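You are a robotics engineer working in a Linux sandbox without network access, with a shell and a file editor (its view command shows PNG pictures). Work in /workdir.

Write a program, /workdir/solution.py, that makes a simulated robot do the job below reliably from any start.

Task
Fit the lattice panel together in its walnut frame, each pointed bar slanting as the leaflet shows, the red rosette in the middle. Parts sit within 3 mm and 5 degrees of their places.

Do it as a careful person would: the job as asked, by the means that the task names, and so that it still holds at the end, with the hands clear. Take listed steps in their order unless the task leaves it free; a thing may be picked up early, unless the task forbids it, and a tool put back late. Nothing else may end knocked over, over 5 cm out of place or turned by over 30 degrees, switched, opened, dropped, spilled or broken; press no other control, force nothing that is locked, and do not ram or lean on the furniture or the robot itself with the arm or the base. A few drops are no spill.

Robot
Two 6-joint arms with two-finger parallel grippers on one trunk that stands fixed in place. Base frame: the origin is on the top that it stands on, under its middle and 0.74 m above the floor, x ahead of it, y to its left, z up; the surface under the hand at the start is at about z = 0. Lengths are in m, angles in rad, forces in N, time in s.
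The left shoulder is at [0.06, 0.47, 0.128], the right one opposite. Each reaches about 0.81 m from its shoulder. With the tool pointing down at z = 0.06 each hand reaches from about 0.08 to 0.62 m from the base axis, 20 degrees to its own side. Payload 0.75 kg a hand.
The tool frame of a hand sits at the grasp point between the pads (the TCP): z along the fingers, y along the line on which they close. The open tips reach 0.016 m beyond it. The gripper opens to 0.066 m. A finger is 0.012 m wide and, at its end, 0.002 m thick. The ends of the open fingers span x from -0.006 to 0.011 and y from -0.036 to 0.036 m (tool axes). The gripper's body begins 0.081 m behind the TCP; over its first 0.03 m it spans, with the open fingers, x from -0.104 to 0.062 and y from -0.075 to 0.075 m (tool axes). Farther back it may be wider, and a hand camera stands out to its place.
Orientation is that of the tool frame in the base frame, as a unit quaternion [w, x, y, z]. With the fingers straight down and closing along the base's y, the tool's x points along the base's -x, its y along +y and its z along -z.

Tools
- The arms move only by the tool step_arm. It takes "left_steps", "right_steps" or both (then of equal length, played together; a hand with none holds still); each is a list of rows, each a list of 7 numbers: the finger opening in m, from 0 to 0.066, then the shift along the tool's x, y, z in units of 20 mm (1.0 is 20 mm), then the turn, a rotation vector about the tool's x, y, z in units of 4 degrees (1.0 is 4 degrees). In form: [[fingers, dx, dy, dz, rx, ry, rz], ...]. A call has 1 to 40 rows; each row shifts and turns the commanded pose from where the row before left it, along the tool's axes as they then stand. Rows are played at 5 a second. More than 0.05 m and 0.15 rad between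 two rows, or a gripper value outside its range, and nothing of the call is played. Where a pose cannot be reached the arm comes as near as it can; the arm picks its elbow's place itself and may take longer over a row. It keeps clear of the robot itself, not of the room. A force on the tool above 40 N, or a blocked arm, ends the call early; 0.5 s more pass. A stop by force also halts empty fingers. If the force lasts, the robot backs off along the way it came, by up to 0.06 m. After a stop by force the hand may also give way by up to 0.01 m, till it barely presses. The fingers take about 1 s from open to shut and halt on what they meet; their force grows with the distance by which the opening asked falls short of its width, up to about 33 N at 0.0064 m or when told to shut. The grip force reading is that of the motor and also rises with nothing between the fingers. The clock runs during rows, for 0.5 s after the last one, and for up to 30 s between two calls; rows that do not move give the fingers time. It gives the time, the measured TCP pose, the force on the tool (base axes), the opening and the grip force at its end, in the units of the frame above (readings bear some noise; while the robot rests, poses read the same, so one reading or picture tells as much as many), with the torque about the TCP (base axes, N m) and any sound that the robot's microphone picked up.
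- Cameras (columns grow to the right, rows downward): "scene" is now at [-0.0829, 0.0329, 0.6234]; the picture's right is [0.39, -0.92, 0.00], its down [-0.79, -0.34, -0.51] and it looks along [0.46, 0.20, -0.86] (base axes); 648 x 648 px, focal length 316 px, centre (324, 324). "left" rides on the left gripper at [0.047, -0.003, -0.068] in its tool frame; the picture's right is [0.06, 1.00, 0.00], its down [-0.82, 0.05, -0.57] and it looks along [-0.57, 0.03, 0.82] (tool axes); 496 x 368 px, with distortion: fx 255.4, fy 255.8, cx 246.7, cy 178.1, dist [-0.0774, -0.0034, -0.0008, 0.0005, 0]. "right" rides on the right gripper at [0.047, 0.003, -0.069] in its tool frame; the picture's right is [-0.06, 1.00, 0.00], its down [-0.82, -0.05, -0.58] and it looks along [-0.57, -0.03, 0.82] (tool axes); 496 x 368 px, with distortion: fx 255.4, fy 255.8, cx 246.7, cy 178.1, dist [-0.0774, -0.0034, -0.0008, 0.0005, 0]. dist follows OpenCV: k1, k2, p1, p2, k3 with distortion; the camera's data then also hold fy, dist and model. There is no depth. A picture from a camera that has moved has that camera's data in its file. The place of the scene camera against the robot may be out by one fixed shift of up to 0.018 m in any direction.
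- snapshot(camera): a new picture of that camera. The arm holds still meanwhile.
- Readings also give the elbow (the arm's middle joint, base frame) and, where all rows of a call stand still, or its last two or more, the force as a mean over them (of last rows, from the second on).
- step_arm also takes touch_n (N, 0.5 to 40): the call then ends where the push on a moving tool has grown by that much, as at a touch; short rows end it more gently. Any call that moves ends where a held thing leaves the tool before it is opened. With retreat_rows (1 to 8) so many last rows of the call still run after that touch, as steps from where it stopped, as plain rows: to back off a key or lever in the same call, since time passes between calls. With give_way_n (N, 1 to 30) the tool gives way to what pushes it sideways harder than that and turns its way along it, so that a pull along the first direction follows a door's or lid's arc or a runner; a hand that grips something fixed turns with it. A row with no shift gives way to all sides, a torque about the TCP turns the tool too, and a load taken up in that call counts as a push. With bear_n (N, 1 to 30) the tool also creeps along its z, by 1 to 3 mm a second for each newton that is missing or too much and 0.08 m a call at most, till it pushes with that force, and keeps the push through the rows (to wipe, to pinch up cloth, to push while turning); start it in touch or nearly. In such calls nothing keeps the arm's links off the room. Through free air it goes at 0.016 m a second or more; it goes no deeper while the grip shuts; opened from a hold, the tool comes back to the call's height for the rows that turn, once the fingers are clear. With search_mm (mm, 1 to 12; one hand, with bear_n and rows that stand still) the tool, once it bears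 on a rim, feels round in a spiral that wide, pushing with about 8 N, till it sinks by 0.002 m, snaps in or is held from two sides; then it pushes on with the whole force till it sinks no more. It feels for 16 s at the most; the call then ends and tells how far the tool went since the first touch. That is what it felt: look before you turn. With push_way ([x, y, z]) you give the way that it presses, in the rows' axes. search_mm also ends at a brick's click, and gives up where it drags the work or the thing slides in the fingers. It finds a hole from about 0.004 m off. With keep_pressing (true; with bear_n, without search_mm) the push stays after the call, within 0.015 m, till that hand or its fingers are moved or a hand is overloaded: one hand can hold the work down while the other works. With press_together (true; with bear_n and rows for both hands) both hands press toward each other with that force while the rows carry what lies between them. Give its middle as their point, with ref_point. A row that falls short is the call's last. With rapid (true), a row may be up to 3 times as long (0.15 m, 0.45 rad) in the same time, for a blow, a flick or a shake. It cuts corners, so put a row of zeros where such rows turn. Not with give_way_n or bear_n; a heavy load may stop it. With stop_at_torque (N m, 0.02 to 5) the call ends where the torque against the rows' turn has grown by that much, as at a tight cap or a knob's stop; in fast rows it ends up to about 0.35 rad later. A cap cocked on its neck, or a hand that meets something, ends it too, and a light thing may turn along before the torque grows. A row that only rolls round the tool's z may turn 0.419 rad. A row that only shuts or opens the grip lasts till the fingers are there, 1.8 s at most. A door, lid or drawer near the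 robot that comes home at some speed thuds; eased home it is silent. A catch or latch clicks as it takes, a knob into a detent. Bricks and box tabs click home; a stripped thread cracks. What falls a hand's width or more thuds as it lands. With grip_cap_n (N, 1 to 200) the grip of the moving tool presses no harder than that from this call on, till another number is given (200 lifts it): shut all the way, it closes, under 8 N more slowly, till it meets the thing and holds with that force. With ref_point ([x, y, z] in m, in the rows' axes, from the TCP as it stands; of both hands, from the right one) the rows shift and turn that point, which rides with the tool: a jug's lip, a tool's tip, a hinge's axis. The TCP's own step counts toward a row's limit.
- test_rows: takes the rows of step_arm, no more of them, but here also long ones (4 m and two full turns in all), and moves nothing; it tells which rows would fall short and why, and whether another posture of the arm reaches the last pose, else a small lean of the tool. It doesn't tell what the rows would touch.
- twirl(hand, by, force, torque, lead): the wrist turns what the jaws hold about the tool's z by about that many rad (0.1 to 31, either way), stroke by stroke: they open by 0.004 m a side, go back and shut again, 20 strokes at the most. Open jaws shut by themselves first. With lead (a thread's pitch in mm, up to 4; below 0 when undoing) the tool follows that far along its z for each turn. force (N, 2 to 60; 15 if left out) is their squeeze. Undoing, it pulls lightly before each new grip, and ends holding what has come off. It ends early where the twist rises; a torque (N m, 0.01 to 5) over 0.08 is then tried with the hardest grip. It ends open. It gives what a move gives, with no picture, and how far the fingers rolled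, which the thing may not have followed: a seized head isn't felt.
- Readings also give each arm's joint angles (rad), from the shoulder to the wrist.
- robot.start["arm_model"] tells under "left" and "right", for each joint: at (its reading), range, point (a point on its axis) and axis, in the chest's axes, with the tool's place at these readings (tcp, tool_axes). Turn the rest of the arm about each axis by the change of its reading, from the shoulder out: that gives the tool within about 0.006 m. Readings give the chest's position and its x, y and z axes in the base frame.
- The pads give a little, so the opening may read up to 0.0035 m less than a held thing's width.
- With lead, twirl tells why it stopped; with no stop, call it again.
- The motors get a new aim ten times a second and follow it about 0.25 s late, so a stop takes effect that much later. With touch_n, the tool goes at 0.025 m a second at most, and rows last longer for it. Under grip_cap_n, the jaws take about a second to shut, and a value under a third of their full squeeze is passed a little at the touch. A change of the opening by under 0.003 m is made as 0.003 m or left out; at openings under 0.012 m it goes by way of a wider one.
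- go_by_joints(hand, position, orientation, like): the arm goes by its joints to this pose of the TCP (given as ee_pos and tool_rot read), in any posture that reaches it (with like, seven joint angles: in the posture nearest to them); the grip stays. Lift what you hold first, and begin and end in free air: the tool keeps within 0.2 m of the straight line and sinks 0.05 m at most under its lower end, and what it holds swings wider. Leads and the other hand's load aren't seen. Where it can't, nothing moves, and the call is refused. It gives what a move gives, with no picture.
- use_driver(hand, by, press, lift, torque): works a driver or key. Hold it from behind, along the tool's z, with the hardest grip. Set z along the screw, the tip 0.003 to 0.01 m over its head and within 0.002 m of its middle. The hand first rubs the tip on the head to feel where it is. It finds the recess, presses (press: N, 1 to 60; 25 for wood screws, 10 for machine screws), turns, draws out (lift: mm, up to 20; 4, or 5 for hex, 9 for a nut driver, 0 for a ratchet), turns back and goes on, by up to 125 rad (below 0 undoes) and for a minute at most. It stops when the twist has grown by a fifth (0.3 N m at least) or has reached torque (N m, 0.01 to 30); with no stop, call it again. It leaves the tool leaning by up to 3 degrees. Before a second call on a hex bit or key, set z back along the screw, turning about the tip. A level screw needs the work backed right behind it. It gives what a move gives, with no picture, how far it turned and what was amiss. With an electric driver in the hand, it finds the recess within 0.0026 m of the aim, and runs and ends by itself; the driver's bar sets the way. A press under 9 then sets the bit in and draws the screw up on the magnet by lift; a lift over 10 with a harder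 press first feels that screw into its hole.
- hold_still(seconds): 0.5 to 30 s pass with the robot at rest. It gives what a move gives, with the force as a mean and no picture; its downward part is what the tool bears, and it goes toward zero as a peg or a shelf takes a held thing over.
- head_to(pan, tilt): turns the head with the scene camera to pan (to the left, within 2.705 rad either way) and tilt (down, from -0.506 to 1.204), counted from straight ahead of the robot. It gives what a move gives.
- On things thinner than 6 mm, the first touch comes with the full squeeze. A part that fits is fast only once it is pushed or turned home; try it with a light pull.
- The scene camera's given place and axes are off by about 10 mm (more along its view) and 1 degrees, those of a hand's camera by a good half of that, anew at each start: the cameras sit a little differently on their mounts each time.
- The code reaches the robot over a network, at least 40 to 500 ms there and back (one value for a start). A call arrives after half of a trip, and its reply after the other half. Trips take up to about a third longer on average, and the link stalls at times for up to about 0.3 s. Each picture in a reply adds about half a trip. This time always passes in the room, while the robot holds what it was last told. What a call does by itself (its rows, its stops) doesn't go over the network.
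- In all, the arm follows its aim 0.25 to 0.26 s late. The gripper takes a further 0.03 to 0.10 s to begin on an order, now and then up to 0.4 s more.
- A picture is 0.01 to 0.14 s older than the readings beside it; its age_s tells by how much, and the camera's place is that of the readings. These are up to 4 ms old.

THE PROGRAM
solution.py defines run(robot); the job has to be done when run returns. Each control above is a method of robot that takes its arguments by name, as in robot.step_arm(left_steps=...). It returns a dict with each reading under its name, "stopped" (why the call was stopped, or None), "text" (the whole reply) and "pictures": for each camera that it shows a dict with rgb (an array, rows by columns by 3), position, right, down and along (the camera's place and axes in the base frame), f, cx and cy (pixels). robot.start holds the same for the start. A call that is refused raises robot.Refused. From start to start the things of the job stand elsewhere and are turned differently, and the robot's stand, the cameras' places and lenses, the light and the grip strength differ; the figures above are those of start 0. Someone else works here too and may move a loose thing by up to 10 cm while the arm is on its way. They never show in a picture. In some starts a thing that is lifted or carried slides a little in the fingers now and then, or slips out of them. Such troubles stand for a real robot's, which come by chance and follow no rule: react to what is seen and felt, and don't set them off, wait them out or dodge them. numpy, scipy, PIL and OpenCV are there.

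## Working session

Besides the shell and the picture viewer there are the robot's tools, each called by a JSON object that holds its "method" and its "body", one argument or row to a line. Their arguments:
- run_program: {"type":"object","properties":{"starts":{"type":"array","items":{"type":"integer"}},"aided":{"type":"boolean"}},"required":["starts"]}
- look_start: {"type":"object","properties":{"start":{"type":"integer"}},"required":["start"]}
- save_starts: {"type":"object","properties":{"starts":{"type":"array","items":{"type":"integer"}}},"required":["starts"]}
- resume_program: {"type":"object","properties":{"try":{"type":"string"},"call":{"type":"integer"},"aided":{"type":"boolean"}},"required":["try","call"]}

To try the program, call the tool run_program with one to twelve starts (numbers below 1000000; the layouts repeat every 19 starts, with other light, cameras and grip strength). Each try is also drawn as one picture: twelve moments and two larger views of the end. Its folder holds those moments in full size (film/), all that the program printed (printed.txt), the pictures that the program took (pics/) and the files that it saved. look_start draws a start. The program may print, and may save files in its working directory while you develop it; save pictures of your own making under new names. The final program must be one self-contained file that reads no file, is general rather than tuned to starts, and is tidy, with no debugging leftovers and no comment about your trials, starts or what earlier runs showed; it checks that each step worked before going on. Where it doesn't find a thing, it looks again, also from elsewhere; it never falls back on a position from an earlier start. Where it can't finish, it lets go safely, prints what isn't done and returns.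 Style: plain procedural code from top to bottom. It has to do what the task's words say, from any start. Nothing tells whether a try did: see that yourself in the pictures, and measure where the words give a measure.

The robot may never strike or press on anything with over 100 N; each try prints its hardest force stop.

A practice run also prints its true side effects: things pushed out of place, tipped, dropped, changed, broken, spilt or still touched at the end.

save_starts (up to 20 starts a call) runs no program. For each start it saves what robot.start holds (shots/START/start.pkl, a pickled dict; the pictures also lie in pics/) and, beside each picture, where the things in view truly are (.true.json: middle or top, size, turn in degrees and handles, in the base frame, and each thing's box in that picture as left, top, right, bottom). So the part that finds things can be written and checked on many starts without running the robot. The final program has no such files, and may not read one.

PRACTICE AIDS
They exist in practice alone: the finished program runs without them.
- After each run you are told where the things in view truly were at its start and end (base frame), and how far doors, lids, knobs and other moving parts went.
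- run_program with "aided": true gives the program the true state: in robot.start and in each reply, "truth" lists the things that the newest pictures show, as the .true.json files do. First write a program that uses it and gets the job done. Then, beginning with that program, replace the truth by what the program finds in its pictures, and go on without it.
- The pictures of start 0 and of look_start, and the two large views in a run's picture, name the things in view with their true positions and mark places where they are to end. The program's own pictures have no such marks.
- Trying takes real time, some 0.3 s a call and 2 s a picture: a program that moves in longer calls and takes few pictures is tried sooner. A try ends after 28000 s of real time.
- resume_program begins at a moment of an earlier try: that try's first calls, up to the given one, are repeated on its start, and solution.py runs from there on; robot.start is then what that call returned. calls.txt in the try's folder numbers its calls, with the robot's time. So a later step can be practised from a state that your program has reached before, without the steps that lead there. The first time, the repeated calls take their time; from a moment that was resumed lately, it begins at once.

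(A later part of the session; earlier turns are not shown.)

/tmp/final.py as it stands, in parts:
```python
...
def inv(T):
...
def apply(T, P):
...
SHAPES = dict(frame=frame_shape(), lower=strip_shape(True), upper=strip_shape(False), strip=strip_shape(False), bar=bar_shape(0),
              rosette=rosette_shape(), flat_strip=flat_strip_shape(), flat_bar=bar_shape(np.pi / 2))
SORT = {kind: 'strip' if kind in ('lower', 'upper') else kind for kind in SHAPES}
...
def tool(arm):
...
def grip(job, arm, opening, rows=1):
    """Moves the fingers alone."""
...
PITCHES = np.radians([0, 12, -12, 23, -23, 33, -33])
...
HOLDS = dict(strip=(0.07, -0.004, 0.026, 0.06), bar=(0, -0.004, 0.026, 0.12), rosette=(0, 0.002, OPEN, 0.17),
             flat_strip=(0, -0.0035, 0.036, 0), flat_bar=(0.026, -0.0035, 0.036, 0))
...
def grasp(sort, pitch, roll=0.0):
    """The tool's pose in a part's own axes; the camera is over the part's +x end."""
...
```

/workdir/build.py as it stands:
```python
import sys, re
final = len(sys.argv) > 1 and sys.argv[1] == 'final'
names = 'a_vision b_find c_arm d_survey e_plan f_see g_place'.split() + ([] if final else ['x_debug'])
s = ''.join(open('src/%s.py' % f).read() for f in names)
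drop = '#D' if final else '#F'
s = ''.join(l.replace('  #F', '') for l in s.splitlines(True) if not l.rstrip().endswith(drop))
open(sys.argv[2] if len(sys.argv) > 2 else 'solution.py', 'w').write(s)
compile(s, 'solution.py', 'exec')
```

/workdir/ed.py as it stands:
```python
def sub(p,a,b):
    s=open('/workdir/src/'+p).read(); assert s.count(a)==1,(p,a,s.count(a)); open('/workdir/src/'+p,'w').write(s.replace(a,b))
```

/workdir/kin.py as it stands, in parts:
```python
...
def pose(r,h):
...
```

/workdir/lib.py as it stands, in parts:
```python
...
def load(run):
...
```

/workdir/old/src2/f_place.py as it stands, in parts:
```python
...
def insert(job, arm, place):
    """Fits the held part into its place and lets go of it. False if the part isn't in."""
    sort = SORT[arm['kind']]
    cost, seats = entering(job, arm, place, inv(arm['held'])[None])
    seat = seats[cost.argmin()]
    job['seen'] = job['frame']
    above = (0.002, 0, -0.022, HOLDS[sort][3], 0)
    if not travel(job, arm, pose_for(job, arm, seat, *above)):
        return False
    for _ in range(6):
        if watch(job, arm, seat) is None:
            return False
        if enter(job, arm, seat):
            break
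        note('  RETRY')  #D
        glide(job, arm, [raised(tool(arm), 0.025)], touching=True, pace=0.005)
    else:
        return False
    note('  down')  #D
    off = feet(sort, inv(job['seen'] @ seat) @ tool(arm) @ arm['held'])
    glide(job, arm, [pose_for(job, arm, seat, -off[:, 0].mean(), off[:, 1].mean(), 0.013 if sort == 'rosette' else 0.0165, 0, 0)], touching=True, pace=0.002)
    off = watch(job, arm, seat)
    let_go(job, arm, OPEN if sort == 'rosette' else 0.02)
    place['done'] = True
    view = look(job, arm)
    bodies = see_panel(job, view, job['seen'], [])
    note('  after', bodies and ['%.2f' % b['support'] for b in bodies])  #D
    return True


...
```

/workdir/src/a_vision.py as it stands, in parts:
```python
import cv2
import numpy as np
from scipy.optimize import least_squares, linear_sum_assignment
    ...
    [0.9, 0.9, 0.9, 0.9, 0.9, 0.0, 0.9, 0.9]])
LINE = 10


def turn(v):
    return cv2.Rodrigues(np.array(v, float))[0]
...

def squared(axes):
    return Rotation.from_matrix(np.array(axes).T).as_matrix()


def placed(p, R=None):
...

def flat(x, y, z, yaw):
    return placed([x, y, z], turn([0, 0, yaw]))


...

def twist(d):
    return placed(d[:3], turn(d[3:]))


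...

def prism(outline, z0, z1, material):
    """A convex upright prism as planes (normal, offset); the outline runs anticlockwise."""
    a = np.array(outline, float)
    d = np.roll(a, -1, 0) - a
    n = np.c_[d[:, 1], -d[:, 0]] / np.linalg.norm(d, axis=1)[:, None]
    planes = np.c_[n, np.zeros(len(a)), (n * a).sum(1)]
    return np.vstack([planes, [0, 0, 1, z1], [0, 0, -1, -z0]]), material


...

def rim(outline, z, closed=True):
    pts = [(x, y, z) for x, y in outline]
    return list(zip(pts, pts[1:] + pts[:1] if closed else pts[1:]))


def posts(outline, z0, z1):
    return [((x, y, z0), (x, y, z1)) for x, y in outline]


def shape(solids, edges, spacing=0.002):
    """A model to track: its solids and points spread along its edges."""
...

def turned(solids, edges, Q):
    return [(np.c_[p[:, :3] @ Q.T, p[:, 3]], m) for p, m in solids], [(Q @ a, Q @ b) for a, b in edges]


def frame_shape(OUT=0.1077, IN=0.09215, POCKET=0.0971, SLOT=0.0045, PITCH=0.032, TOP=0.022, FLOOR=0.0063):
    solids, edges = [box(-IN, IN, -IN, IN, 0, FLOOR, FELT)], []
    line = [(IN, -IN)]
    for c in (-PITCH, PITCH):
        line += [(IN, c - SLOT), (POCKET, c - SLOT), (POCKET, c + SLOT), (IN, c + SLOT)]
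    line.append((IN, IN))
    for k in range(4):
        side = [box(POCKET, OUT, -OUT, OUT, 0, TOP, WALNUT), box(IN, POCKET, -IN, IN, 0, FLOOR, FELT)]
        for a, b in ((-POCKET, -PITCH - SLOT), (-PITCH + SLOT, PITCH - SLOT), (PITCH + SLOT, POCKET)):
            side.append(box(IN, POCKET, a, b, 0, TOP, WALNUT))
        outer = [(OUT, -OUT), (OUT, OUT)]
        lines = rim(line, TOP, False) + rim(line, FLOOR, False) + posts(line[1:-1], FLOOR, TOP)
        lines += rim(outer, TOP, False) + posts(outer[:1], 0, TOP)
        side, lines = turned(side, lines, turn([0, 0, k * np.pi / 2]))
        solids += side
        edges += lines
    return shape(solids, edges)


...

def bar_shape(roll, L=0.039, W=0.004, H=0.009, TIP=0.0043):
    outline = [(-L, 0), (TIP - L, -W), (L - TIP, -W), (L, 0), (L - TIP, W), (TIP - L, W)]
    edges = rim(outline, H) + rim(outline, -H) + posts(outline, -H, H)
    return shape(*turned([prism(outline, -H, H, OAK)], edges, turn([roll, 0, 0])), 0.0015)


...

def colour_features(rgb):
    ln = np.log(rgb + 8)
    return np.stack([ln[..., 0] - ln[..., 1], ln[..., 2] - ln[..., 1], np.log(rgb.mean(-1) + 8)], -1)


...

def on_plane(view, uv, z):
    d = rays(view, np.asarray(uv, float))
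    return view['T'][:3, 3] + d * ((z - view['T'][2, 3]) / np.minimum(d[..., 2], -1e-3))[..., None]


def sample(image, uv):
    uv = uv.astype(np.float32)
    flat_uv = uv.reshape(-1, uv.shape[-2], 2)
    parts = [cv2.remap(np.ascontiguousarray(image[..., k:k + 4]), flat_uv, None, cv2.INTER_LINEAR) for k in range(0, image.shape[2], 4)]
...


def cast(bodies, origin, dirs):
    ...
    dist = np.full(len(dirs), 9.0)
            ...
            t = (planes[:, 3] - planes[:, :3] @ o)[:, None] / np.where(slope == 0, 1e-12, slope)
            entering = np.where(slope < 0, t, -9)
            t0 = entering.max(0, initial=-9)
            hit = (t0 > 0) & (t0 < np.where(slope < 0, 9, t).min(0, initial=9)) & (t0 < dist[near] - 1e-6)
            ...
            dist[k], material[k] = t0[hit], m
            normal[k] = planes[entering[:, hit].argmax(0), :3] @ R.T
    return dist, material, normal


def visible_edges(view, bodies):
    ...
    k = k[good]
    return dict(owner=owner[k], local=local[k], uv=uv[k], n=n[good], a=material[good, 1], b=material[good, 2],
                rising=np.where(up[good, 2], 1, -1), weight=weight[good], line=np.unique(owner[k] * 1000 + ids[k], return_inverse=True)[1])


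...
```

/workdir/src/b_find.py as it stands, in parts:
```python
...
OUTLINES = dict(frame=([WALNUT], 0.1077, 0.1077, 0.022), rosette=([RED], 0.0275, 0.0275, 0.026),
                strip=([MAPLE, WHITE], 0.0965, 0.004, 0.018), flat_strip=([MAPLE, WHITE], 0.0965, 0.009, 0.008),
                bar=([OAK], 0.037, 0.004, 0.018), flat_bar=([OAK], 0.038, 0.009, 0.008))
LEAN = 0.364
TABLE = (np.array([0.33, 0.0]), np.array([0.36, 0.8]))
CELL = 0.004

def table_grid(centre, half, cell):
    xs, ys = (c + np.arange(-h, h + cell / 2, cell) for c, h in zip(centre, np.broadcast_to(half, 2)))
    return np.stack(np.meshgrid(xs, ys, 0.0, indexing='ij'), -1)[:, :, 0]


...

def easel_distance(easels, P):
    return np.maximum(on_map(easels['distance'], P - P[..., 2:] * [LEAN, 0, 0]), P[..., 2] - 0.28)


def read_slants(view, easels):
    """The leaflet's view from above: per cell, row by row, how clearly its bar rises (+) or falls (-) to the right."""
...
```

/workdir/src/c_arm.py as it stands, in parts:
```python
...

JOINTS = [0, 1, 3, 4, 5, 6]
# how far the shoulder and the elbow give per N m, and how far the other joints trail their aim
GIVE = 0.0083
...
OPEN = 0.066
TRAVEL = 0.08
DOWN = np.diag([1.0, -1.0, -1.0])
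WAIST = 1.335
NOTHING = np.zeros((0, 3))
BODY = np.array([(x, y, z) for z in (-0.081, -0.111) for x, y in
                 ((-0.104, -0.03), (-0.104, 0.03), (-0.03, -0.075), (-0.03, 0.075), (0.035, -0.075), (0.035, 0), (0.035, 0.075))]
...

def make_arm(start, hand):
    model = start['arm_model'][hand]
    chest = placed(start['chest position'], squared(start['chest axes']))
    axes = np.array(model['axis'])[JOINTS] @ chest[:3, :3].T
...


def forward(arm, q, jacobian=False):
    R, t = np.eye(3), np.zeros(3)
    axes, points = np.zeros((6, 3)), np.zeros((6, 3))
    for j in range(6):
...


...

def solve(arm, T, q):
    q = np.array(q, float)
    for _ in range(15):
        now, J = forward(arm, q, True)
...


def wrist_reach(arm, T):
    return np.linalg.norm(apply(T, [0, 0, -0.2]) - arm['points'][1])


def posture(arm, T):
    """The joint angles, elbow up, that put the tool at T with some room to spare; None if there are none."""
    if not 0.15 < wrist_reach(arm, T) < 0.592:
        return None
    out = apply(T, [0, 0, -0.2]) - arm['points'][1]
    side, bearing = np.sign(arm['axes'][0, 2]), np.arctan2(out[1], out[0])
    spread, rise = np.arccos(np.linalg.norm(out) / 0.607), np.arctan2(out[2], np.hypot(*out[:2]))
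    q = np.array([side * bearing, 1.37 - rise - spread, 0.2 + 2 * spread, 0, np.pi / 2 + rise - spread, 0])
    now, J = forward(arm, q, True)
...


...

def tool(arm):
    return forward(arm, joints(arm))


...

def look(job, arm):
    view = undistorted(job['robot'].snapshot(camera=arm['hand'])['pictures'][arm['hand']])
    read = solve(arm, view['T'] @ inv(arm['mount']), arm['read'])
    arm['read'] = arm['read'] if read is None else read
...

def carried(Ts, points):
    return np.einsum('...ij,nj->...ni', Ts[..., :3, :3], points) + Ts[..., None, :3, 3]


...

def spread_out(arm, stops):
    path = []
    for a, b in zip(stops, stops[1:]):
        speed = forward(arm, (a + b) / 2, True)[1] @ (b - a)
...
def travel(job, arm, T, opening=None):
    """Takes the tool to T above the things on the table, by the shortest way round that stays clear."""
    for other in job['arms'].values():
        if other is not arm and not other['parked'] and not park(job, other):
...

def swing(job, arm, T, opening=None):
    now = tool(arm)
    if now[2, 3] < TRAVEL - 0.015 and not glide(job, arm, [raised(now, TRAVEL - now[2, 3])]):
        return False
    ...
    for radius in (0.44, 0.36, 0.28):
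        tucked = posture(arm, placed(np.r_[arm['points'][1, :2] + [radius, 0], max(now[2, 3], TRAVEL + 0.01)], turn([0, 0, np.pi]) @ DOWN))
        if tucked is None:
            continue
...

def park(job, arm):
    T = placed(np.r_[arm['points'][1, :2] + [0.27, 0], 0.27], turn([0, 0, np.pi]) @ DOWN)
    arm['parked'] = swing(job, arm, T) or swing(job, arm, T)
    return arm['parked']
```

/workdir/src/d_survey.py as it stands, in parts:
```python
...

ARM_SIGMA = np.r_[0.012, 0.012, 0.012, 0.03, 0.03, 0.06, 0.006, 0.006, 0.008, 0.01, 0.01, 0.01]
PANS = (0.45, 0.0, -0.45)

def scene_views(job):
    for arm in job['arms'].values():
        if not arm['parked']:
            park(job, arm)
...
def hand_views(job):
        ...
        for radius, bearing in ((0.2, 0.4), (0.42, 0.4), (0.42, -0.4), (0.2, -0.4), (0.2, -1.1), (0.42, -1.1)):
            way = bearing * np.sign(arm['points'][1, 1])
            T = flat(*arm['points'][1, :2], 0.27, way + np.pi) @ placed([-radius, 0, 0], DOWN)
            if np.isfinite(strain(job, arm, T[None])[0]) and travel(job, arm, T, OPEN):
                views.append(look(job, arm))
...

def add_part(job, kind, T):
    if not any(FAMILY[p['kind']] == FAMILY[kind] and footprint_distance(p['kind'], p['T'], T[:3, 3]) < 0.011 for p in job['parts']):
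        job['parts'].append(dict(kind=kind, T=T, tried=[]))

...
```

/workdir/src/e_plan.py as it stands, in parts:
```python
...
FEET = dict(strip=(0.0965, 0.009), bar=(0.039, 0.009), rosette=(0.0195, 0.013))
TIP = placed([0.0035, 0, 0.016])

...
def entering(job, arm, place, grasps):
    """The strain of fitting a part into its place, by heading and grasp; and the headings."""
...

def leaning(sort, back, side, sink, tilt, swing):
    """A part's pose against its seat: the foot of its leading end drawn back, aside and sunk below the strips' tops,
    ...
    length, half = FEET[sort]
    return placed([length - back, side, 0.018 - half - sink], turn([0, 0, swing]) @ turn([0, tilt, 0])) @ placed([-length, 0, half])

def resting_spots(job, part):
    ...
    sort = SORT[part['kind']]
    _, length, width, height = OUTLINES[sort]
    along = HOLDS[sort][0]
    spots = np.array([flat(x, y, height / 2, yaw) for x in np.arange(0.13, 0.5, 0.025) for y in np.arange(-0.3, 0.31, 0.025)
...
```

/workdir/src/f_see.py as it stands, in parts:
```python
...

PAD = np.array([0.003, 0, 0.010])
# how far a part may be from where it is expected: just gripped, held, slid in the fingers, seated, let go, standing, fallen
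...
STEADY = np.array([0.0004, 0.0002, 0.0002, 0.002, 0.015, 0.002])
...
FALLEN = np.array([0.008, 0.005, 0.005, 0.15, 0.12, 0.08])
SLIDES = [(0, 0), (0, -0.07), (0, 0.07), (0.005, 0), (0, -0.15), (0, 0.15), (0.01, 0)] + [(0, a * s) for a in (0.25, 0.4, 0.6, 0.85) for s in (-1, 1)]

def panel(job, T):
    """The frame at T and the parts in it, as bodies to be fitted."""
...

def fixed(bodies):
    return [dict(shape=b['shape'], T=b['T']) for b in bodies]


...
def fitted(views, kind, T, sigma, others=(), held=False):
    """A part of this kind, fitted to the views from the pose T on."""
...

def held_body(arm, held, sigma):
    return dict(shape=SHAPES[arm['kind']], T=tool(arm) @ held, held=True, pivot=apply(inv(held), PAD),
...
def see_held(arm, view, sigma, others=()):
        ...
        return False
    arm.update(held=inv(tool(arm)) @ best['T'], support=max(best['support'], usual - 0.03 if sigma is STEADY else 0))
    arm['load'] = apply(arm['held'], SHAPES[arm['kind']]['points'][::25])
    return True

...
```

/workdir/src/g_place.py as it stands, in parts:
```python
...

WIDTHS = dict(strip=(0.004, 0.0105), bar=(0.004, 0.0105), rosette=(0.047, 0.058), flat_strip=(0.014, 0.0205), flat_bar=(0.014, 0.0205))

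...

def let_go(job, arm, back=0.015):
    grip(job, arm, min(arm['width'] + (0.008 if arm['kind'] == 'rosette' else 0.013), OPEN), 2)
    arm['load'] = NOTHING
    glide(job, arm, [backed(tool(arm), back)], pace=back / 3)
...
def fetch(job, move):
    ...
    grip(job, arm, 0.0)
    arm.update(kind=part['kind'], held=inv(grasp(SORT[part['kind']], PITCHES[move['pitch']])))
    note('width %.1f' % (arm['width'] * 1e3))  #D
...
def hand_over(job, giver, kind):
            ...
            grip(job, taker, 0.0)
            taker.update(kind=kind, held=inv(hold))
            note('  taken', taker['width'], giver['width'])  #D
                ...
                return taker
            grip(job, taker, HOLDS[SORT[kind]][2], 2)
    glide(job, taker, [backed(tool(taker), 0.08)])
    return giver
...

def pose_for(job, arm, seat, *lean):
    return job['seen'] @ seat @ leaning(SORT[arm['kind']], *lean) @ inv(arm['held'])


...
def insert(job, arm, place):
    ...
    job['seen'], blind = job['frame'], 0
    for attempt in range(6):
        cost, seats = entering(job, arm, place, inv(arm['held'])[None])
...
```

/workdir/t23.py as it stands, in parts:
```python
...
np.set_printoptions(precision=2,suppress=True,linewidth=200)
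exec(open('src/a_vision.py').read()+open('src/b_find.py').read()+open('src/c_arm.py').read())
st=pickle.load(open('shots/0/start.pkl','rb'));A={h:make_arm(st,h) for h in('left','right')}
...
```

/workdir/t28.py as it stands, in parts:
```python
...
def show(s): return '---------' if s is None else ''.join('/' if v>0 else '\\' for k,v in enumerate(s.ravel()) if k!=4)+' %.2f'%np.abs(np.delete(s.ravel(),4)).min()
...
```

```bash
cd /workdir; cat > moves.py <<'E'
import pickle,sys,numpy as np
for run in sys.argv[1:]:
    S,L,J=pickle.load(open(run+'/log.pkl','rb')); last=None; out=[]
    for n,kw,r in L:
        for t in r.get('truth') or []:
            if 'lattice frame' in t['name']:
                c=np.array(t['centre'][:2])
                if last is not None and np.linalg.norm(c-last)>0.012: out.append('t=%s %s->%s'%(r.get('time'),last,c))
                last=c
    print(run,out)
E
python3 moves.py runs/022_*; head -30 runs/022_start210/notes.txt | cut -c1-150; python3 brief.py runs/022_start401/notes.txt | sed -n '/^ 7[0-9][0-9] move/,/^ 8[6-9][0-9] move/p' | cut -c1-100 | head -70
```

```text
runs/022_start103 []
runs/022_start208 []
runs/022_start209 []
runs/022_start210 ['t=25.3 [0.305 0.176]->[0.228 0.178]']
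runs/022_start211 []
runs/022_start308 []
runs/022_start312 []
runs/022_start314 []
runs/022_start400 []
runs/022_start401 []
runs/022_start402 []
runs/022_start403 []
  21 adjust [1, 0] worst 0.5 0.1
  34 adjust [2, 0] worst 23.5 4.3
  53 adjust [1, 0] worst 0.5 0.1
  57 adjust [2, 0] worst 0.9 0.3
  60 adjust [3, 0] worst 0.9 0.3
  66 adjust [4, 0] worst 0.9 0.4
  70 adjust [5, 0] worst 0.9 0.9
  74 adjust [6, 0] worst 0.9 0.9
  80 adjust [7, 0] worst 0.9 0.8
  90 adjust [7, 1] worst 2.0 0.8
  93 adjust [7, 2] worst 2.3 0.8
  96 adjust [7, 3] worst 2.4 0.8
 100 adjust [7, 4] worst 2.6 0.9
 103 adjust [7, 5] worst 2.6 0.8
 106 adjust [7, 6] worst 2.6 0.8
 111 adjust [7, 7] worst 2.6 0.8
 124 shifts [array([ 0.1,  0.1, -0.1,  0.1, -0. , -0. ]), array([ 0.1,  0.1, -0.3, -0. , -0. , -0. ]), array([-0. ,  0. ,  0.1,  0. , -0. , -0. ])]
 124 slants [ 3.6  3.7 -3.4 -3.3 -0.2 -3.4 -3.   3.5  3.4]
 124 stock ['strip', 'strip', 'strip', 'strip', 'bar', 'bar', 'bar', 'bar', 'bar', 'bar', 'bar', 'bar', 'rosette']
 124 move strip [347.5 312.5   9. ] -> [-32.   0.] left pitch 0 cost 0.5 direct 0.5
 136 locate strip [-0.3 -1.5 -0.5  0.5 -0.2  0.5] support 0.92 met 45
 136 notch 0.64 0.00 [0]
 139 locate lower [ 0.1 -0.3  0.7 -0.1 -0.1  0.1] support 0.99 met 57
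 142 at grasp [-0.2 -0.  -1.3  0.   0.2 -0.1] [0.2, -1.0, 3.5]
 144 width 6.9
 146 held slid [ 0.3 -0.  -0.8  0.1  0.1  0.3] 0.97 0.97 57 width 6.9
 152    feet [-1.5 -0.3 39.9] [-1.2 -0.3 50.8] slid [-0.  -0.1 -0.   0.  -0.   0.1] 0.99 0.99 59 frame [-0.   0.1  0.1  0. ] 0.97 129 n 6 true [-0.8  
 152   hover
 154    feet [-1.  -0.6 23.3] [-0.7 -0.6 34.5] slid [-0. -0. -0.  0. -0.  0.] 0.99 0.99 59 frame [-0.2  0.  -0.1  0. ] 0.95 118 n 7 true [-0.8 -0.9 29
 154   lead
 700 move bar [ 293. -339.    9.] -> [ 64. -64.] right pitch 12 cost 0.9 direct 0.9
 712 held slid [ 0.2 -0.8 -0.2  0.1  0.  -0.3] 0.93 0.93 35 width 7.0
717  L 0.8 -0.5 34.5  T -1.1 42.0  p -0.0 s 0.93 n133 true 1.5 -0.5 37.7 6
 717   hover
720  L -5.1 1.7 25.9  T 1.1 35.4  p -0.0 s 0.92 n134 true -4. 1.4 30.7 7
722  L -3.7 1.0 25.0  T 1.2 34.2  p -0.1 s 0.93 n135 true -2.6 1.3 29.7 7
 722   lead
725  L -4.1 0.6 10.8  T 1.0 20.1  p -0.1 s 0.94 n136 true -3.4 0.6 15.7 7
 725   home
727  L 0.4 -0.4 11.7  T -0.7 21.7  p -0.1 s 0.93 n137 true 0.8 0.3 16.7 8
 727   trail
736  L -2.2 -0.1 5.8  T 0.3 15.2  p 1.2 s 0.87 n138 true -1.3 -0.2 9.7 7
 736   ease
746  L -1.3 -0.2 7.8  T -0.0 13.6  p 3.4 s 0.90 n139 true 0.2 -0.2 10.7 5
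 746   down
748  L -2.1 -0.0 8.4  T 0.6 15.6  p 4.4 s 0.86 n140 true -1.8 0.7 11.7 6
 748   home
752  L -1.1 2.2 14.7  T 2.7 27.6  p 0.1 s 0.94 n141 true 0.8 2.7 19.7 10
 752   RETRY
755  L -2.6 5.0 42.5  T 6.2 56.3  p 0.1 s 0.90 n142 true 0.5 6.3 48.7 11
 755   hover
757  L -3.7 1.9 26.9  T 2.1 36.5  p -0.2 s 0.89 n143 true -1.4 2.3 30.7 8
759  L -4.1 1.6 25.5  T 1.9 35.0  p -0.0 s 0.89 n144 true -2.2 1.7 29.7 8
761  L -2.5 0.9 23.4  T 1.0 32.3  p 0.1 s 0.91 n145 true -0.8 1.5 26.7 7
 761   lead
764  L -3.9 0.8 9.5  T 0.6 19.4  p 0.3 s 0.93 n146 true -2.2 1.7 13.7 8
 764   home
767  L -0.4 0.2 11.2  T -0.3 22.2  p -0.1 s 0.93 n147 true 1.2 0.5 15.7 9
 767   trail
775  L -1.1 -0.3 6.9  T -0.3 14.5  p 0.1 s 0.90 n148 true 0.4 -0.1 9.7 6
 775   ease
785  L -1.4 -0.1 6.9  T 0.1 15.0  p 5.3 s 0.90 n149 true -1. 0.1 10.7 6
 785   home
788  L -1.5 0.6 13.7  T 0.7 26.7  p -0.0 s 0.91 n150 true -0.8 1.5 19.7 10
 788   trail
799  L -1.3 0.6 7.8  T 0.6 15.2  p 0.1 s 0.92 n151 true -1. 0.1 10.7 5
 799   ease
808  L -3.7 2.6 14.4  T 3.2 16.3  p 0.2 s 0.92 n152 true -4.2 2.6 14.7 2
 808   home
812  L -2.3 1.4 17.6  T 1.3 28.3  p -0.2 s 0.93 n153 true -1.4 2.3 22.7 8
 812   RETRY
815  L -3.3 1.8 40.1  T 1.8 51.1  p -0.0 s 0.86 n154 true -2.2 1.7 44.7 8
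 815   hover
817  L -4.6 0.8 24.1  T 0.5 33.9  p 0.2 s 0.89 n155 true -3.8 0.4 28.7 7
819  L -3.5 1.1 22.7  T 1.5 32.2  p -0.1 s 0.90 n156 true -2.2 1.7 26.7 7
 819   lead
822  L -3.3 1.3 9.4  T 1.3 18.7  p 0.1 s 0.92 n157 true -2.2 1.7 13.7 7
 822   home
825  L -0.6 0.3 10.3  T 0.2 21.8  p -0.2 s 0.91 n158 true 0.6 1.3 15.7 9
 825   trail
833  L -0.3 -0.0 2.5  T -0.1 8.5  p -0.1 s 0.94 n159 true -1. 0.1 4.7 5
 833   down
836  L -0.2 -0.1 1.5  T -0.2 1.8  p 0.1 s 0.95 n160 true -1.8 -0.5 1.7 0
 836   back [ 7.  15.6]
839  L 0.6 0.1 2.2  T -1.8 2.8  p -0.1 s 0.94 n161 true 0.1 -1.6 2.7 1
841  L 0.8 -0.1 -0.1  T -0.5 0.2  p 0.1 s 0.87 n162 true 0.2 -0.2 -0.3 0
 841   release [-0.1  0.2]
 847   after drift [4.8 9.4]
 847 move bar [131. -45.   9.] -> [64. 64.] left pitch 23 cost 2.5 direct 2.5
 869 held slid [-0.2  0.4  0.7  0.6 -0.6 -0.1] 0.91 0.91 37 width 7.0
876  L 0.9 2.4 39.1  T 2.2 47.1  p -0.0 s 0.91 n167 true 2.1 2.1 42.7 6
 876   hover
879  L -2.2 1.2 24.0  T 1.3 33.4  p -0.0 s 0.90 n168 true -0.9 1. 27.7 7
 879   lead
882  L -2.6 0.1 8.4  T 0.6 18.4  p 0.5 s 0.94 n169 true -1. -0.4 12.7 7
 882   home
884  L -0.3 -0.4 9.8  T -0.4 21.9  p 0.0 s 0.90 n170 true 1.8 -0.7 15.7 9
 884   trail
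893  L -0.6 0.6 2.7  T 0.7 9.3  p -0.0 s 0.90 n171 true -0.2 0.2 5.7 5
 893   down
```

```bash
cd /workdir; python3 - <<'E'
from ed import sub
sub('f_see.py','''def held_body(''','''def note_hold(arm, kind, held, support=0.85):
    """Records what the hand holds, its pose in the tool's axes and how well its edges usually show."""
    arm.update(kind=kind, held=held, support=support, load=apply(held, SHAPES[kind]['points'][::25]))


def held_body(''')
sub('f_see.py','''    arm.update(held=inv(tool(arm)) @ best['T'], support=max(best['support'], usual - 0.03 if sigma is STEADY else 0))
    arm['load'] = apply(arm['held'], SHAPES[arm['kind']]['points'][::25])
''','''    note_hold(arm, arm['kind'], inv(tool(arm)) @ best['T'], max(best['support'], usual - 0.03 if sigma is STEADY else 0))
''')
sub('g_place.py',"arm.update(kind=part['kind'], held=inv(grasp(SORT[part['kind']], PITCHES[move['pitch']])))","note_hold(arm, part['kind'], inv(grasp(SORT[part['kind']], PITCHES[move['pitch']])))")
sub('g_place.py',"taker.update(kind=kind, held=inv(hold))","note_hold(taker, kind, inv(hold))")
sub('g_place.py',"""            grip(job, taker, HOLDS[SORT[kind]][2], 2)
    glide""","""            let_go(job, taker, 0.08)
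            return giver
    glide""")
E
python3 build.py final /tmp/final.py; wc /tmp/final.py; awk 'length>140' /tmp/final.py | wc -l; awk 'length>130' /tmp/final.py | wc -l; awk 'length>120' /tmp/final.py | wc -l; grep -n -e 'DBG' -e 'note(' -e 'save(' -e '#D' -e '#F' -e 'sys\.' /tmp/final.py
python3 - <<'E'
import ast,builtins
src=open('/tmp/final.py').read(); t=ast.parse(src)
top=set()
for n in t.body:
    if isinstance(n,ast.FunctionDef): top.add(n.name)
    elif isinstance(n,ast.Assign):
        for x in n.targets:
            for y in ast.walk(x):
                if isinstance(y,ast.Name): top.add(y.id)
    elif isinstance(n,(ast.Import,ast.ImportFrom)):
        for a in n.names: top.add(a.asname or a.name)
loads=[n.id for n in ast.walk(t) if isinstance(n,ast.Name) and isinstance(n.ctx,ast.Load)]
print('unused top',[n for n in top if n not in loads])
for f in [n for n in t.body if isinstance(n,ast.FunctionDef)]:
    st={n.id for n in ast.walk(f) if isinstance(n,ast.Name) and isinstance(n.ctx,ast.Store)}|{a.arg for n in ast.walk(f) if isinstance(n,ast.arguments) for a in n.args}|{n.name for n in ast.walk(f) if isinstance(n,ast.FunctionDef)}
    ld={n.id for n in ast.walk(f) if isinstance(n,ast.Name) and isinstance(n.ctx,ast.Load)}
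    u=[n for n in ld if n not in st and n not in top and not hasattr(builtins,n)]
    un=[n for n in st if n not in ld and n!='_' and n!=f.name]
    sh=[n for n in st if n in top and n!=f.name]
    if u or un or sh: print(f.name,'undefined',u,'unused',un,'shadows',sh)
print([f.name for f in t.body if isinstance(f,ast.FunctionDef) and not ast.get_docstring(f)])
E
```

```text
 1757 11636 86172 /tmp/final.py
8
37
81
unused top ['run', 'on_plane']
bar_shape undefined [] unused [] shadows ['TIP']
cast undefined [] unused [] shadows ['entering']
read_slants undefined [] unused [] shadows ['panel']
calibrate undefined [] unused [] shadows ['turned']
leaning undefined [] unused [] shadows ['swing']
resting_spots undefined [] unused ['width'] shadows []
pose_for undefined ['lean'] unused [] shadows []
insert undefined [] unused ['attempt'] shadows []
['turn', 'turn_of', 'squared', 'placed', 'flat', 'yaw_of', 'wrapped', 'inv', 'apply', 'twist', 'twist_of', 'box', 'rim', 'posts', 'turned', 'frame_shape', 'strip_shape', 'flat_strip_shape', 'bar_shape', 'rosette_shape', 'colour_features', 'camera_pose', 'pixels', 'rays', 'on_plane', 'sample', 'table_grid', 'on_map', 'easel_distance', 'make_arm', 'forward', 'solve', 'wrist_reach', 'joints', 'tool', 'true_camera', 'take_reading', 'mask_fingers', 'look', 'between', 'raised', 'backed', 'carried', 'spread_out', 'swing', 'park', 'scene_views', 'level', 'frame_on_table', 'add_part', 'is_flat', 'on_frame', 'fixed', 'merit', 'held_body', 'holding', 'let_go', 'pose_for', 'run']
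```

```bash
cd /workdir; python3 - <<'E'
from ed import sub
import re
sub('a_vision.py','''import cv2
''','''"""Fits the lattice panel together in its walnut frame.

Both hands and the scene camera are calibrated on the frame, and the bars' slants are read from the leaflet. Then each part
is found, gripped and worked into its place, one foot first, while the hand's camera tracks both the part and the panel.
Poses are 4 x 4 matrices in the base frame unless said otherwise; lengths are in m and angles in rad.
"""
import cv2
''')
sub('a_vision.py','''LINE = 10


def turn(v):''','''# so many points on one edge count for about as much as that edge can
LINE = 10


# ---------------------------------------------------------------- poses

def turn(v):''')
sub('a_vision.py','''def squared(axes):
''','''def squared(axes):
    """The rotation matrix nearest to these three axes."""
''')
sub('a_vision.py','''def flat(x, y, z, yaw):
''','''def flat(x, y, z, yaw):
    """A level pose."""
''')
sub('a_vision.py','''def twist(d):
''','''def twist(d):
    """The pose of a shift and a rotation vector."""
''')
sub('a_vision.py','''def prism(outline''','''# ---------------------------------------------------------------- models of the parts

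def prism(outline''')
sub('a_vision.py','''def rim(outline, z, closed=True):
''','''def rim(outline, z, closed=True):
    """The level edges along an outline."""
''')
sub('a_vision.py','''def posts(outline, z0, z1):
''','''def posts(outline, z0, z1):
    """The upright edges at an outline's corners."""
''')
sub('a_vision.py','''def turned(solids, edges, Q):''','''def rotated(solids, edges, Q):''')
sub('a_vision.py',"side, lines = turned(side","side, lines = rotated(side")
sub('a_vision.py',"shape(*turned(","shape(*rotated(")
sub('a_vision.py','''H=0.009, TIP=0.0043):
    outline = [(-L, 0), (TIP - L, -W), (L - TIP, -W), (L, 0), (L - TIP, W), (TIP - L, W)]''','''H=0.009, POINT=0.0043):
    outline = [(-L, 0), (POINT - L, -W), (L - POINT, -W), (L, 0), (L - POINT, W), (POINT - L, W)]''')
sub('a_vision.py','''def colour_features(rgb):''','''# ---------------------------------------------------------------- pictures, and fitting models to them

def colour_features(rgb):''')
s=open('src/a_vision.py').read(); a=s.index('def on_plane'); b=s.index('def sample'); open('src/a_vision.py','w').write(s[:a]+s[b:])
sub('a_vision.py','''            entering = np.where(slope < 0, t, -9)
            t0 = entering.max(0, initial=-9)''','''            entries = np.where(slope < 0, t, -9)
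            t0 = entries.max(0, initial=-9)''')
sub('a_vision.py',"planes[entering[:, hit]","planes[entries[:, hit]")
sub('a_vision.py','''    return dict(owner=owner[k], local=local[k], uv=uv[k], n=n[good], a=material[good, 1], b=material[good, 2],
                rising=np.where(up[good, 2], 1, -1), weight=weight[good], line=np.unique(owner[k] * 1000 + ids[k], return_inverse=True)[1])''','''    line = np.unique(owner[k] * 1000 + ids[k], return_inverse=True)[1]
    return dict(owner=owner[k], local=local[k], uv=uv[k], n=n[good], a=material[good, 1], b=material[good, 2],
                rising=np.where(up[good, 2], 1, -1), weight=weight[good], line=line)''')
s=open('src/b_find.py').read(); a=s.index('def read_slants')
s=s[:a]+re.sub(r'\bpanel\b','drawing',s[a:]); open('src/b_find.py','w').write(s)
sub('b_find.py','''LEAN = 0.364
TABLE = ''','''# how far a leaflet leans back per height; the middle and half size of the table's map, and the size of its cells
LEAN = 0.364
TABLE = ''')
sub('b_find.py','''def table_grid(centre, half, cell):
''','''def table_grid(centre, half, cell):
    """A grid of points on the table."""
''')
sub('b_find.py','''def easel_distance(easels, P):
''','''def easel_distance(easels, P):
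    """How far points stay from the leaflets and the wall."""
''')
sub('c_arm.py','''JOINTS = [0, 1, 3, 4, 5, 6]
''','''# the joints that move, among an arm's seven readings
JOINTS = [0, 1, 3, 4, 5, 6]
''')
sub('c_arm.py','''TRAVEL = 0.08
DOWN = np.diag([1.0, -1.0, -1.0])
WAIST = 1.335
NOTHING = np.zeros((0, 3))
''','''# the height at which a hand clears what lies on the table, and how far an arm's first joint may turn
TRAVEL = 0.08
WAIST = 1.335
DOWN = np.diag([1.0, -1.0, -1.0])
NOTHING = np.zeros((0, 3))
# in tool axes: points on the gripper's body, its camera and its fingers, and one finger's outline as the camera sees it
''')
sub('c_arm.py','''def make_arm(start, hand):
''','''def make_arm(start, hand):
    """An arm's model and state. Its errors are six offsets of the joints and six of the camera on its mount."""
''')
sub('c_arm.py','''def forward(arm, q, jacobian=False):
''','''def forward(arm, q, jacobian=False):
    """The tool's pose at these joint angles."""
''')
sub('c_arm.py','''def solve(arm, T, q):
''','''def solve(arm, T, q):
    """The joint angles near q that put the tool at T; None if there are none."""
''')
sub('c_arm.py','''def wrist_reach(arm, T):
    return np.linalg.norm(apply(T, [0, 0, -0.2]) - arm['points'][1])


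''','')
sub('c_arm.py','''    if not 0.15 < wrist_reach(arm, T) < 0.592:
        return None
    out = apply(T, [0, 0, -0.2]) - arm['points'][1]
''','''    out = apply(T, [0, 0, -0.2]) - arm['points'][1]
    if not 0.15 < np.linalg.norm(out) < 0.592:
        return None
''')
sub('c_arm.py','''def tool(arm):
''','''def tool(arm):
    """Where the tool truly is, as far as the calibration tells."""
''')
sub('c_arm.py','''def look(job, arm):
''','''def look(job, arm):
    """A new view from the hand's camera."""
''')
sub('c_arm.py','''def carried(Ts, points):
''','''def carried(Ts, points):
    """Where these points, given in a pose's own axes, lie for each of many poses."""
''')
sub('c_arm.py','''def spread_out(arm, stops):
''','''def spread_out(arm, stops):
    """Joint angles, a row apart, on the way through these stops."""
''')
sub('c_arm.py','''    """Takes the tool to T above the things on the table, by the shortest way round that stays clear."""
''','''    """Parks the other arm and takes this one's tool to T."""
''')
sub('c_arm.py','''def swing(job, arm, T, opening=None):
''','''def swing(job, arm, T, opening=None):
    """Takes the tool to T above the things on the table, by the shortest way round that stays clear."""
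''')
sub('c_arm.py','''def park(job, arm):
''','''def park(job, arm):
    """Takes the hand up and in front of its shoulder, clear of the work."""
''')
sub('c_arm.py','''        tucked = posture(arm, placed(np.r_[arm['points'][1, :2] + [radius, 0], max(now[2, 3], TRAVEL + 0.01)], turn([0, 0, np.pi]) @ DOWN))
''','''        tucked = posture(arm, ahead_of_shoulder(arm, radius, max(now[2, 3], TRAVEL + 0.01)))
''')
sub('c_arm.py','''    T = placed(np.r_[arm['points'][1, :2] + [0.27, 0], 0.27], turn([0, 0, np.pi]) @ DOWN)
''','''    T = ahead_of_shoulder(arm, 0.27, 0.27)
''')
sub('c_arm.py','''def spread_out(''','''def ahead_of_shoulder(arm, radius, height, bearing=0.0):
    return flat(*arm['points'][1, :2], height, bearing + np.pi) @ placed([-radius, 0, 0], DOWN)


def spread_out(''')
sub('d_survey.py','''            way = bearing * np.sign(arm['points'][1, 1])
            T = flat(*arm['points'][1, :2], 0.27, way + np.pi) @ placed([-radius, 0, 0], DOWN)
''','''            T = ahead_of_shoulder(arm, radius, 0.27, bearing * np.sign(arm['points'][1, 1]))
''')
sub('d_survey.py','''def scene_views(job):
''','''def scene_views(job):
    """Views of the whole table from the head, with both arms parked."""
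''')
sub('d_survey.py','''ARM_SIGMA = ''','''# how large an arm's errors may be
ARM_SIGMA = ''')
s=open('src/d_survey.py').read(); s=re.sub(r'\bturned\b','quarter',s); open('src/d_survey.py','w').write(s)
sub('d_survey.py','''def add_part(job, kind, T):
''','''def add_part(job, kind, T):
    """Lists a loose part, unless it is listed already."""
''')
sub('e_plan.py',"def leaning(sort, back, side, sink, tilt, swing):","def leaning(sort, back, side, sink, tilt, sway):")
sub('e_plan.py',"turn([0, 0, swing]) @","turn([0, 0, sway]) @")
sub('e_plan.py',"_, length, width, height = OUTLINES[sort]\n    along","_, length, _, height = OUTLINES[sort]\n    along")
sub('e_plan.py',"TIP = placed(","# the middle between the fingertips, in tool axes\nTIP = placed(")
sub('f_see.py',"PAD = np","# the middle of the pads, in tool axes, about which a held part pivots\nPAD = np")
sub('f_see.py',"SLIDES = [(0, 0), (0, -0.07), (0, 0.07), (0.005, 0), (0, -0.15), (0, 0.15), (0.01, 0)] + [(0, a * s) for a in (0.25, 0.4, 0.6, 0.85) for s in (-1, 1)]",
"""# how far a held part may have slid down and swung in the fingers, the likeliest first
SLIDES = [(0, 0), (0, -0.07), (0, 0.07), (0.005, 0), (0, -0.15), (0, 0.15), (0.01, 0)]
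SLIDES += [(0, angle * sign) for angle in (0.25, 0.4, 0.6, 0.85) for sign in (-1, 1)]""")
sub('f_see.py','''def fixed(bodies):
''','''def fixed(bodies):
    """These bodies as ones that only hide others and aren't fitted."""
''')
sub('g_place.py',"for attempt in range(6):","for _ in range(6):")
sub('g_place.py',"WIDTHS = dict","# per sort: the least and the greatest opening that is read while it is held\nWIDTHS = dict")
sub('g_place.py','''def let_go(job, arm, back=0.015):
''','''def let_go(job, arm, back=0.015):
    """Opens the fingers a little, draws them off the part and lifts the hand."""
''')
sub('g_place.py','''def pose_for(job, arm, seat, *lean):
''','''def pose_for(job, arm, seat, *lean):
    """The tool's pose that holds the part leaning so against its seat."""
''')
E
python3 build.py final /tmp/final.py; awk 'length>130 {print FILENAME": "length": "$0}' src/[a-g]_*.py | grep -v '#D$'
```

```text
src/a_vision.py: 131:         score.append(-3.5 * np.log1p(((F - c[:3]) ** 2 / var).sum(-1) / 4) - 0.5 * np.log(var[..., 0] * var[..., 1] * var[..., 2]))
src/a_vision.py: 136:     parts = [cv2.remap(np.ascontiguousarray(image[..., k:k + 4]), flat_uv, None, cv2.INTER_LINEAR) for k in range(0, image.shape[2], 4)]
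src/a_vision.py: 131:     """For each expected edge point, the offset in pixels to the real edge, whether there is one, and whether a finger hides it."""
src/a_vision.py: 132:     found = (match[rows, best] > 0.4) & (strength[rows, best] > np.where(same, 1.2, 0.9)) & (best > 0) & (best < score.shape[1] - 1)
src/b_find.py: 141:     yaws = np.radians(dict(frame=np.arange(-45, 45, 3), strip=np.arange(-90, 90, 2.5), bar=np.arange(-90, 90, 6), rosette=[0])[FAMILY[kind]])
src/b_find.py: 138:         scores.append(cv2.filter2D(solid, -1, inside - 0.3 * ends, borderType=cv2.BORDER_CONSTANT) - 0.8 * cv2.filter2D(beside, -1, band))
src/b_find.py: 136:     to_picture = cv2.getPerspectiveTransform(np.float32([[-1, -1], [1, -1], [1, 1], [-1, 1]]) * np.float32(0.1077), np.float32(corners))
src/b_find.py: 137:     wood = sample(view['rgb'], cv2.perspectiveTransform(lines.reshape(-1, len(steps), 2), to_picture))[..., 0].reshape(9, 2, -1).mean(-1)
src/c_arm.py: 131: FINGER = np.array([(7.7, 0, 16), (-1.5, 0, 16), (-30, 5, -62), (-10, 100, -55), (19, 70, -37), (19, 24, -36), (7.7, 2, 16)]) * 1e-3
src/c_arm.py: 138:                 mount=inv(home) @ camera_pose(start['pictures'][hand]), errors=np.zeros(12), way=np.zeros(6), sag=np.zeros(6), doubt=1e-3,
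src/c_arm.py: 138:     """Refines each joint's sag from how far off its aim it came to rest, less what friction and contact account for (a Kalman filter)."""
src/c_arm.py: 136:     margins = np.stack([(0.59 - reach.max(0)) / 0.04, (reach.min(0) - 0.155) / 0.03, (WAIST - waist) / 0.05, (2.75 - roll.max(0)) / 0.3,
src/d_survey.py: 141:         if fit([view], [body], [max(2, round(span * k)) for k in (1.5, 1, 0.5, 0.25, 0, 0)]) and body['support'] > 0.45 and body['met'] > 30:
src/d_survey.py: 131:     poses = np.array([flat(*spot, height, np.arctan2(*(spot - centre)[::-1]) + aside) @ placed([0, 0, 0], DOWN) for spot in spots])
src/d_survey.py: 132:     if not any(FAMILY[p['kind']] == FAMILY[kind] and footprint_distance(p['kind'], p['T'], T[:3, 3]) < 0.011 for p in job['parts']):
src/d_survey.py: 137:     return [T for _, T in found if min(easel_distance(job['easels'], T[:3, 3]), footprint_distance('frame', job['frame'], T[:3, 3])) > 0]
src/e_plan.py: 133:     room = free_room(job, carried(Ts, [(x, y, 0.005) for x in (-0.005, 0.012) for y in (-span - 0.005, span + 0.005)]), part).min(-1)
src/e_plan.py: 131:     return placed([length - back, side, 0.018 - half - sink], turn([0, 0, sway]) @ turn([0, tilt, 0])) @ placed([-length, 0, half])
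src/e_plan.py: 140:     P = carried(spots, [(x, 0, 0) for x in np.linspace(-length, length, 9)] + [(x, y, 0) for x in (-along, along) for y in (-reach, reach)])
src/f_see.py: 138:     """The vote of a view of the panel on a place: 1 if a part sits there, -1 if none does, -3 if one stands proud, 0 if it can't tell."""
src/f_see.py: 151:     return dict(body, kind='flat_' + family if is_flat(body) == (rolls % 2 == 0) else family, T=body['T'] @ twist([0, 0, 0, -rolls * np.pi / 2, 0, 0]))
src/f_see.py: 141:         guesses = [T for view in bare for base in np.arange(5) * 0.008 for _, T in find_things(view, kind, near, half, 0.002, 0.2, base)[:1]]
src/f_see.py: 146:         fits += level_fits + [fitted(views, kind, b['T'] @ twist([0, 0, 0, *lean, 0]), FALLEN, bodies) for b in level_fits[-2:] for lean in leans]
src/f_see.py: 135:     found = [T for _, T in find_things(view, sort, near, half, 0.0015, 0.4) if footprint_distance('frame', job['frame'], T[:3, 3]) > 0]
src/f_see.py: 145:     """Looks for parts of this family all over the table and on the panel; with more effort it is less choosy and uses the hands' cameras too."""
src/g_place.py: 135: WIDTHS = dict(strip=(0.004, 0.0105), bar=(0.004, 0.0105), rosette=(0.047, 0.058), flat_strip=(0.014, 0.0205), flat_bar=(0.014, 0.0205))
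src/g_place.py: 139:         poses = np.array([flat(x, y, 0.14, yaw) for x in (0.25, 0.3, 0.35) for y in (0, -0.08, 0.08) for yaw in np.arange(12) * np.pi / 6])
src/g_place.py: 132:         cost = strain(job, giver, poses @ inv(giver['held'])) + strain(job, taker, taking) + strain(job, taker, backed(taking, 0.1))
src/g_place.py: 131:     """Passes a part that was picked up from its side to the other hand, which takes it upright. The arm that has it afterwards."""
src/g_place.py: 138:         body = max((fitted([view], kind, T @ placed(shift), STANDING * [1, 1, 1.5, 3, 3, 0.6], held=True) for shift in shifts), key=merit)
src/g_place.py: 150:         off = feel(job, arm, seat, [(back, 0, 0.002, tilt, 0)] + [(back, 0.0017 * w, 0.003 + 0.006 * t, tilt + 0.03 * t, 0) for t, w in sweep(24, 2)])
src/g_place.py: 132:     """Pushes the leading foot home and lowers the trailing one, which feels from side to side. Where the feet then are, or None."""
src/g_place.py: 140:     """Frees a bar that is wedged at a slant: draws its leading foot up and works it down nearly level. Where the feet then are, or None."""
src/g_place.py: 132:     """Takes a part one step on: into its place, or to where it can be gripped better. False if it went astray or wouldn't go in."""
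```

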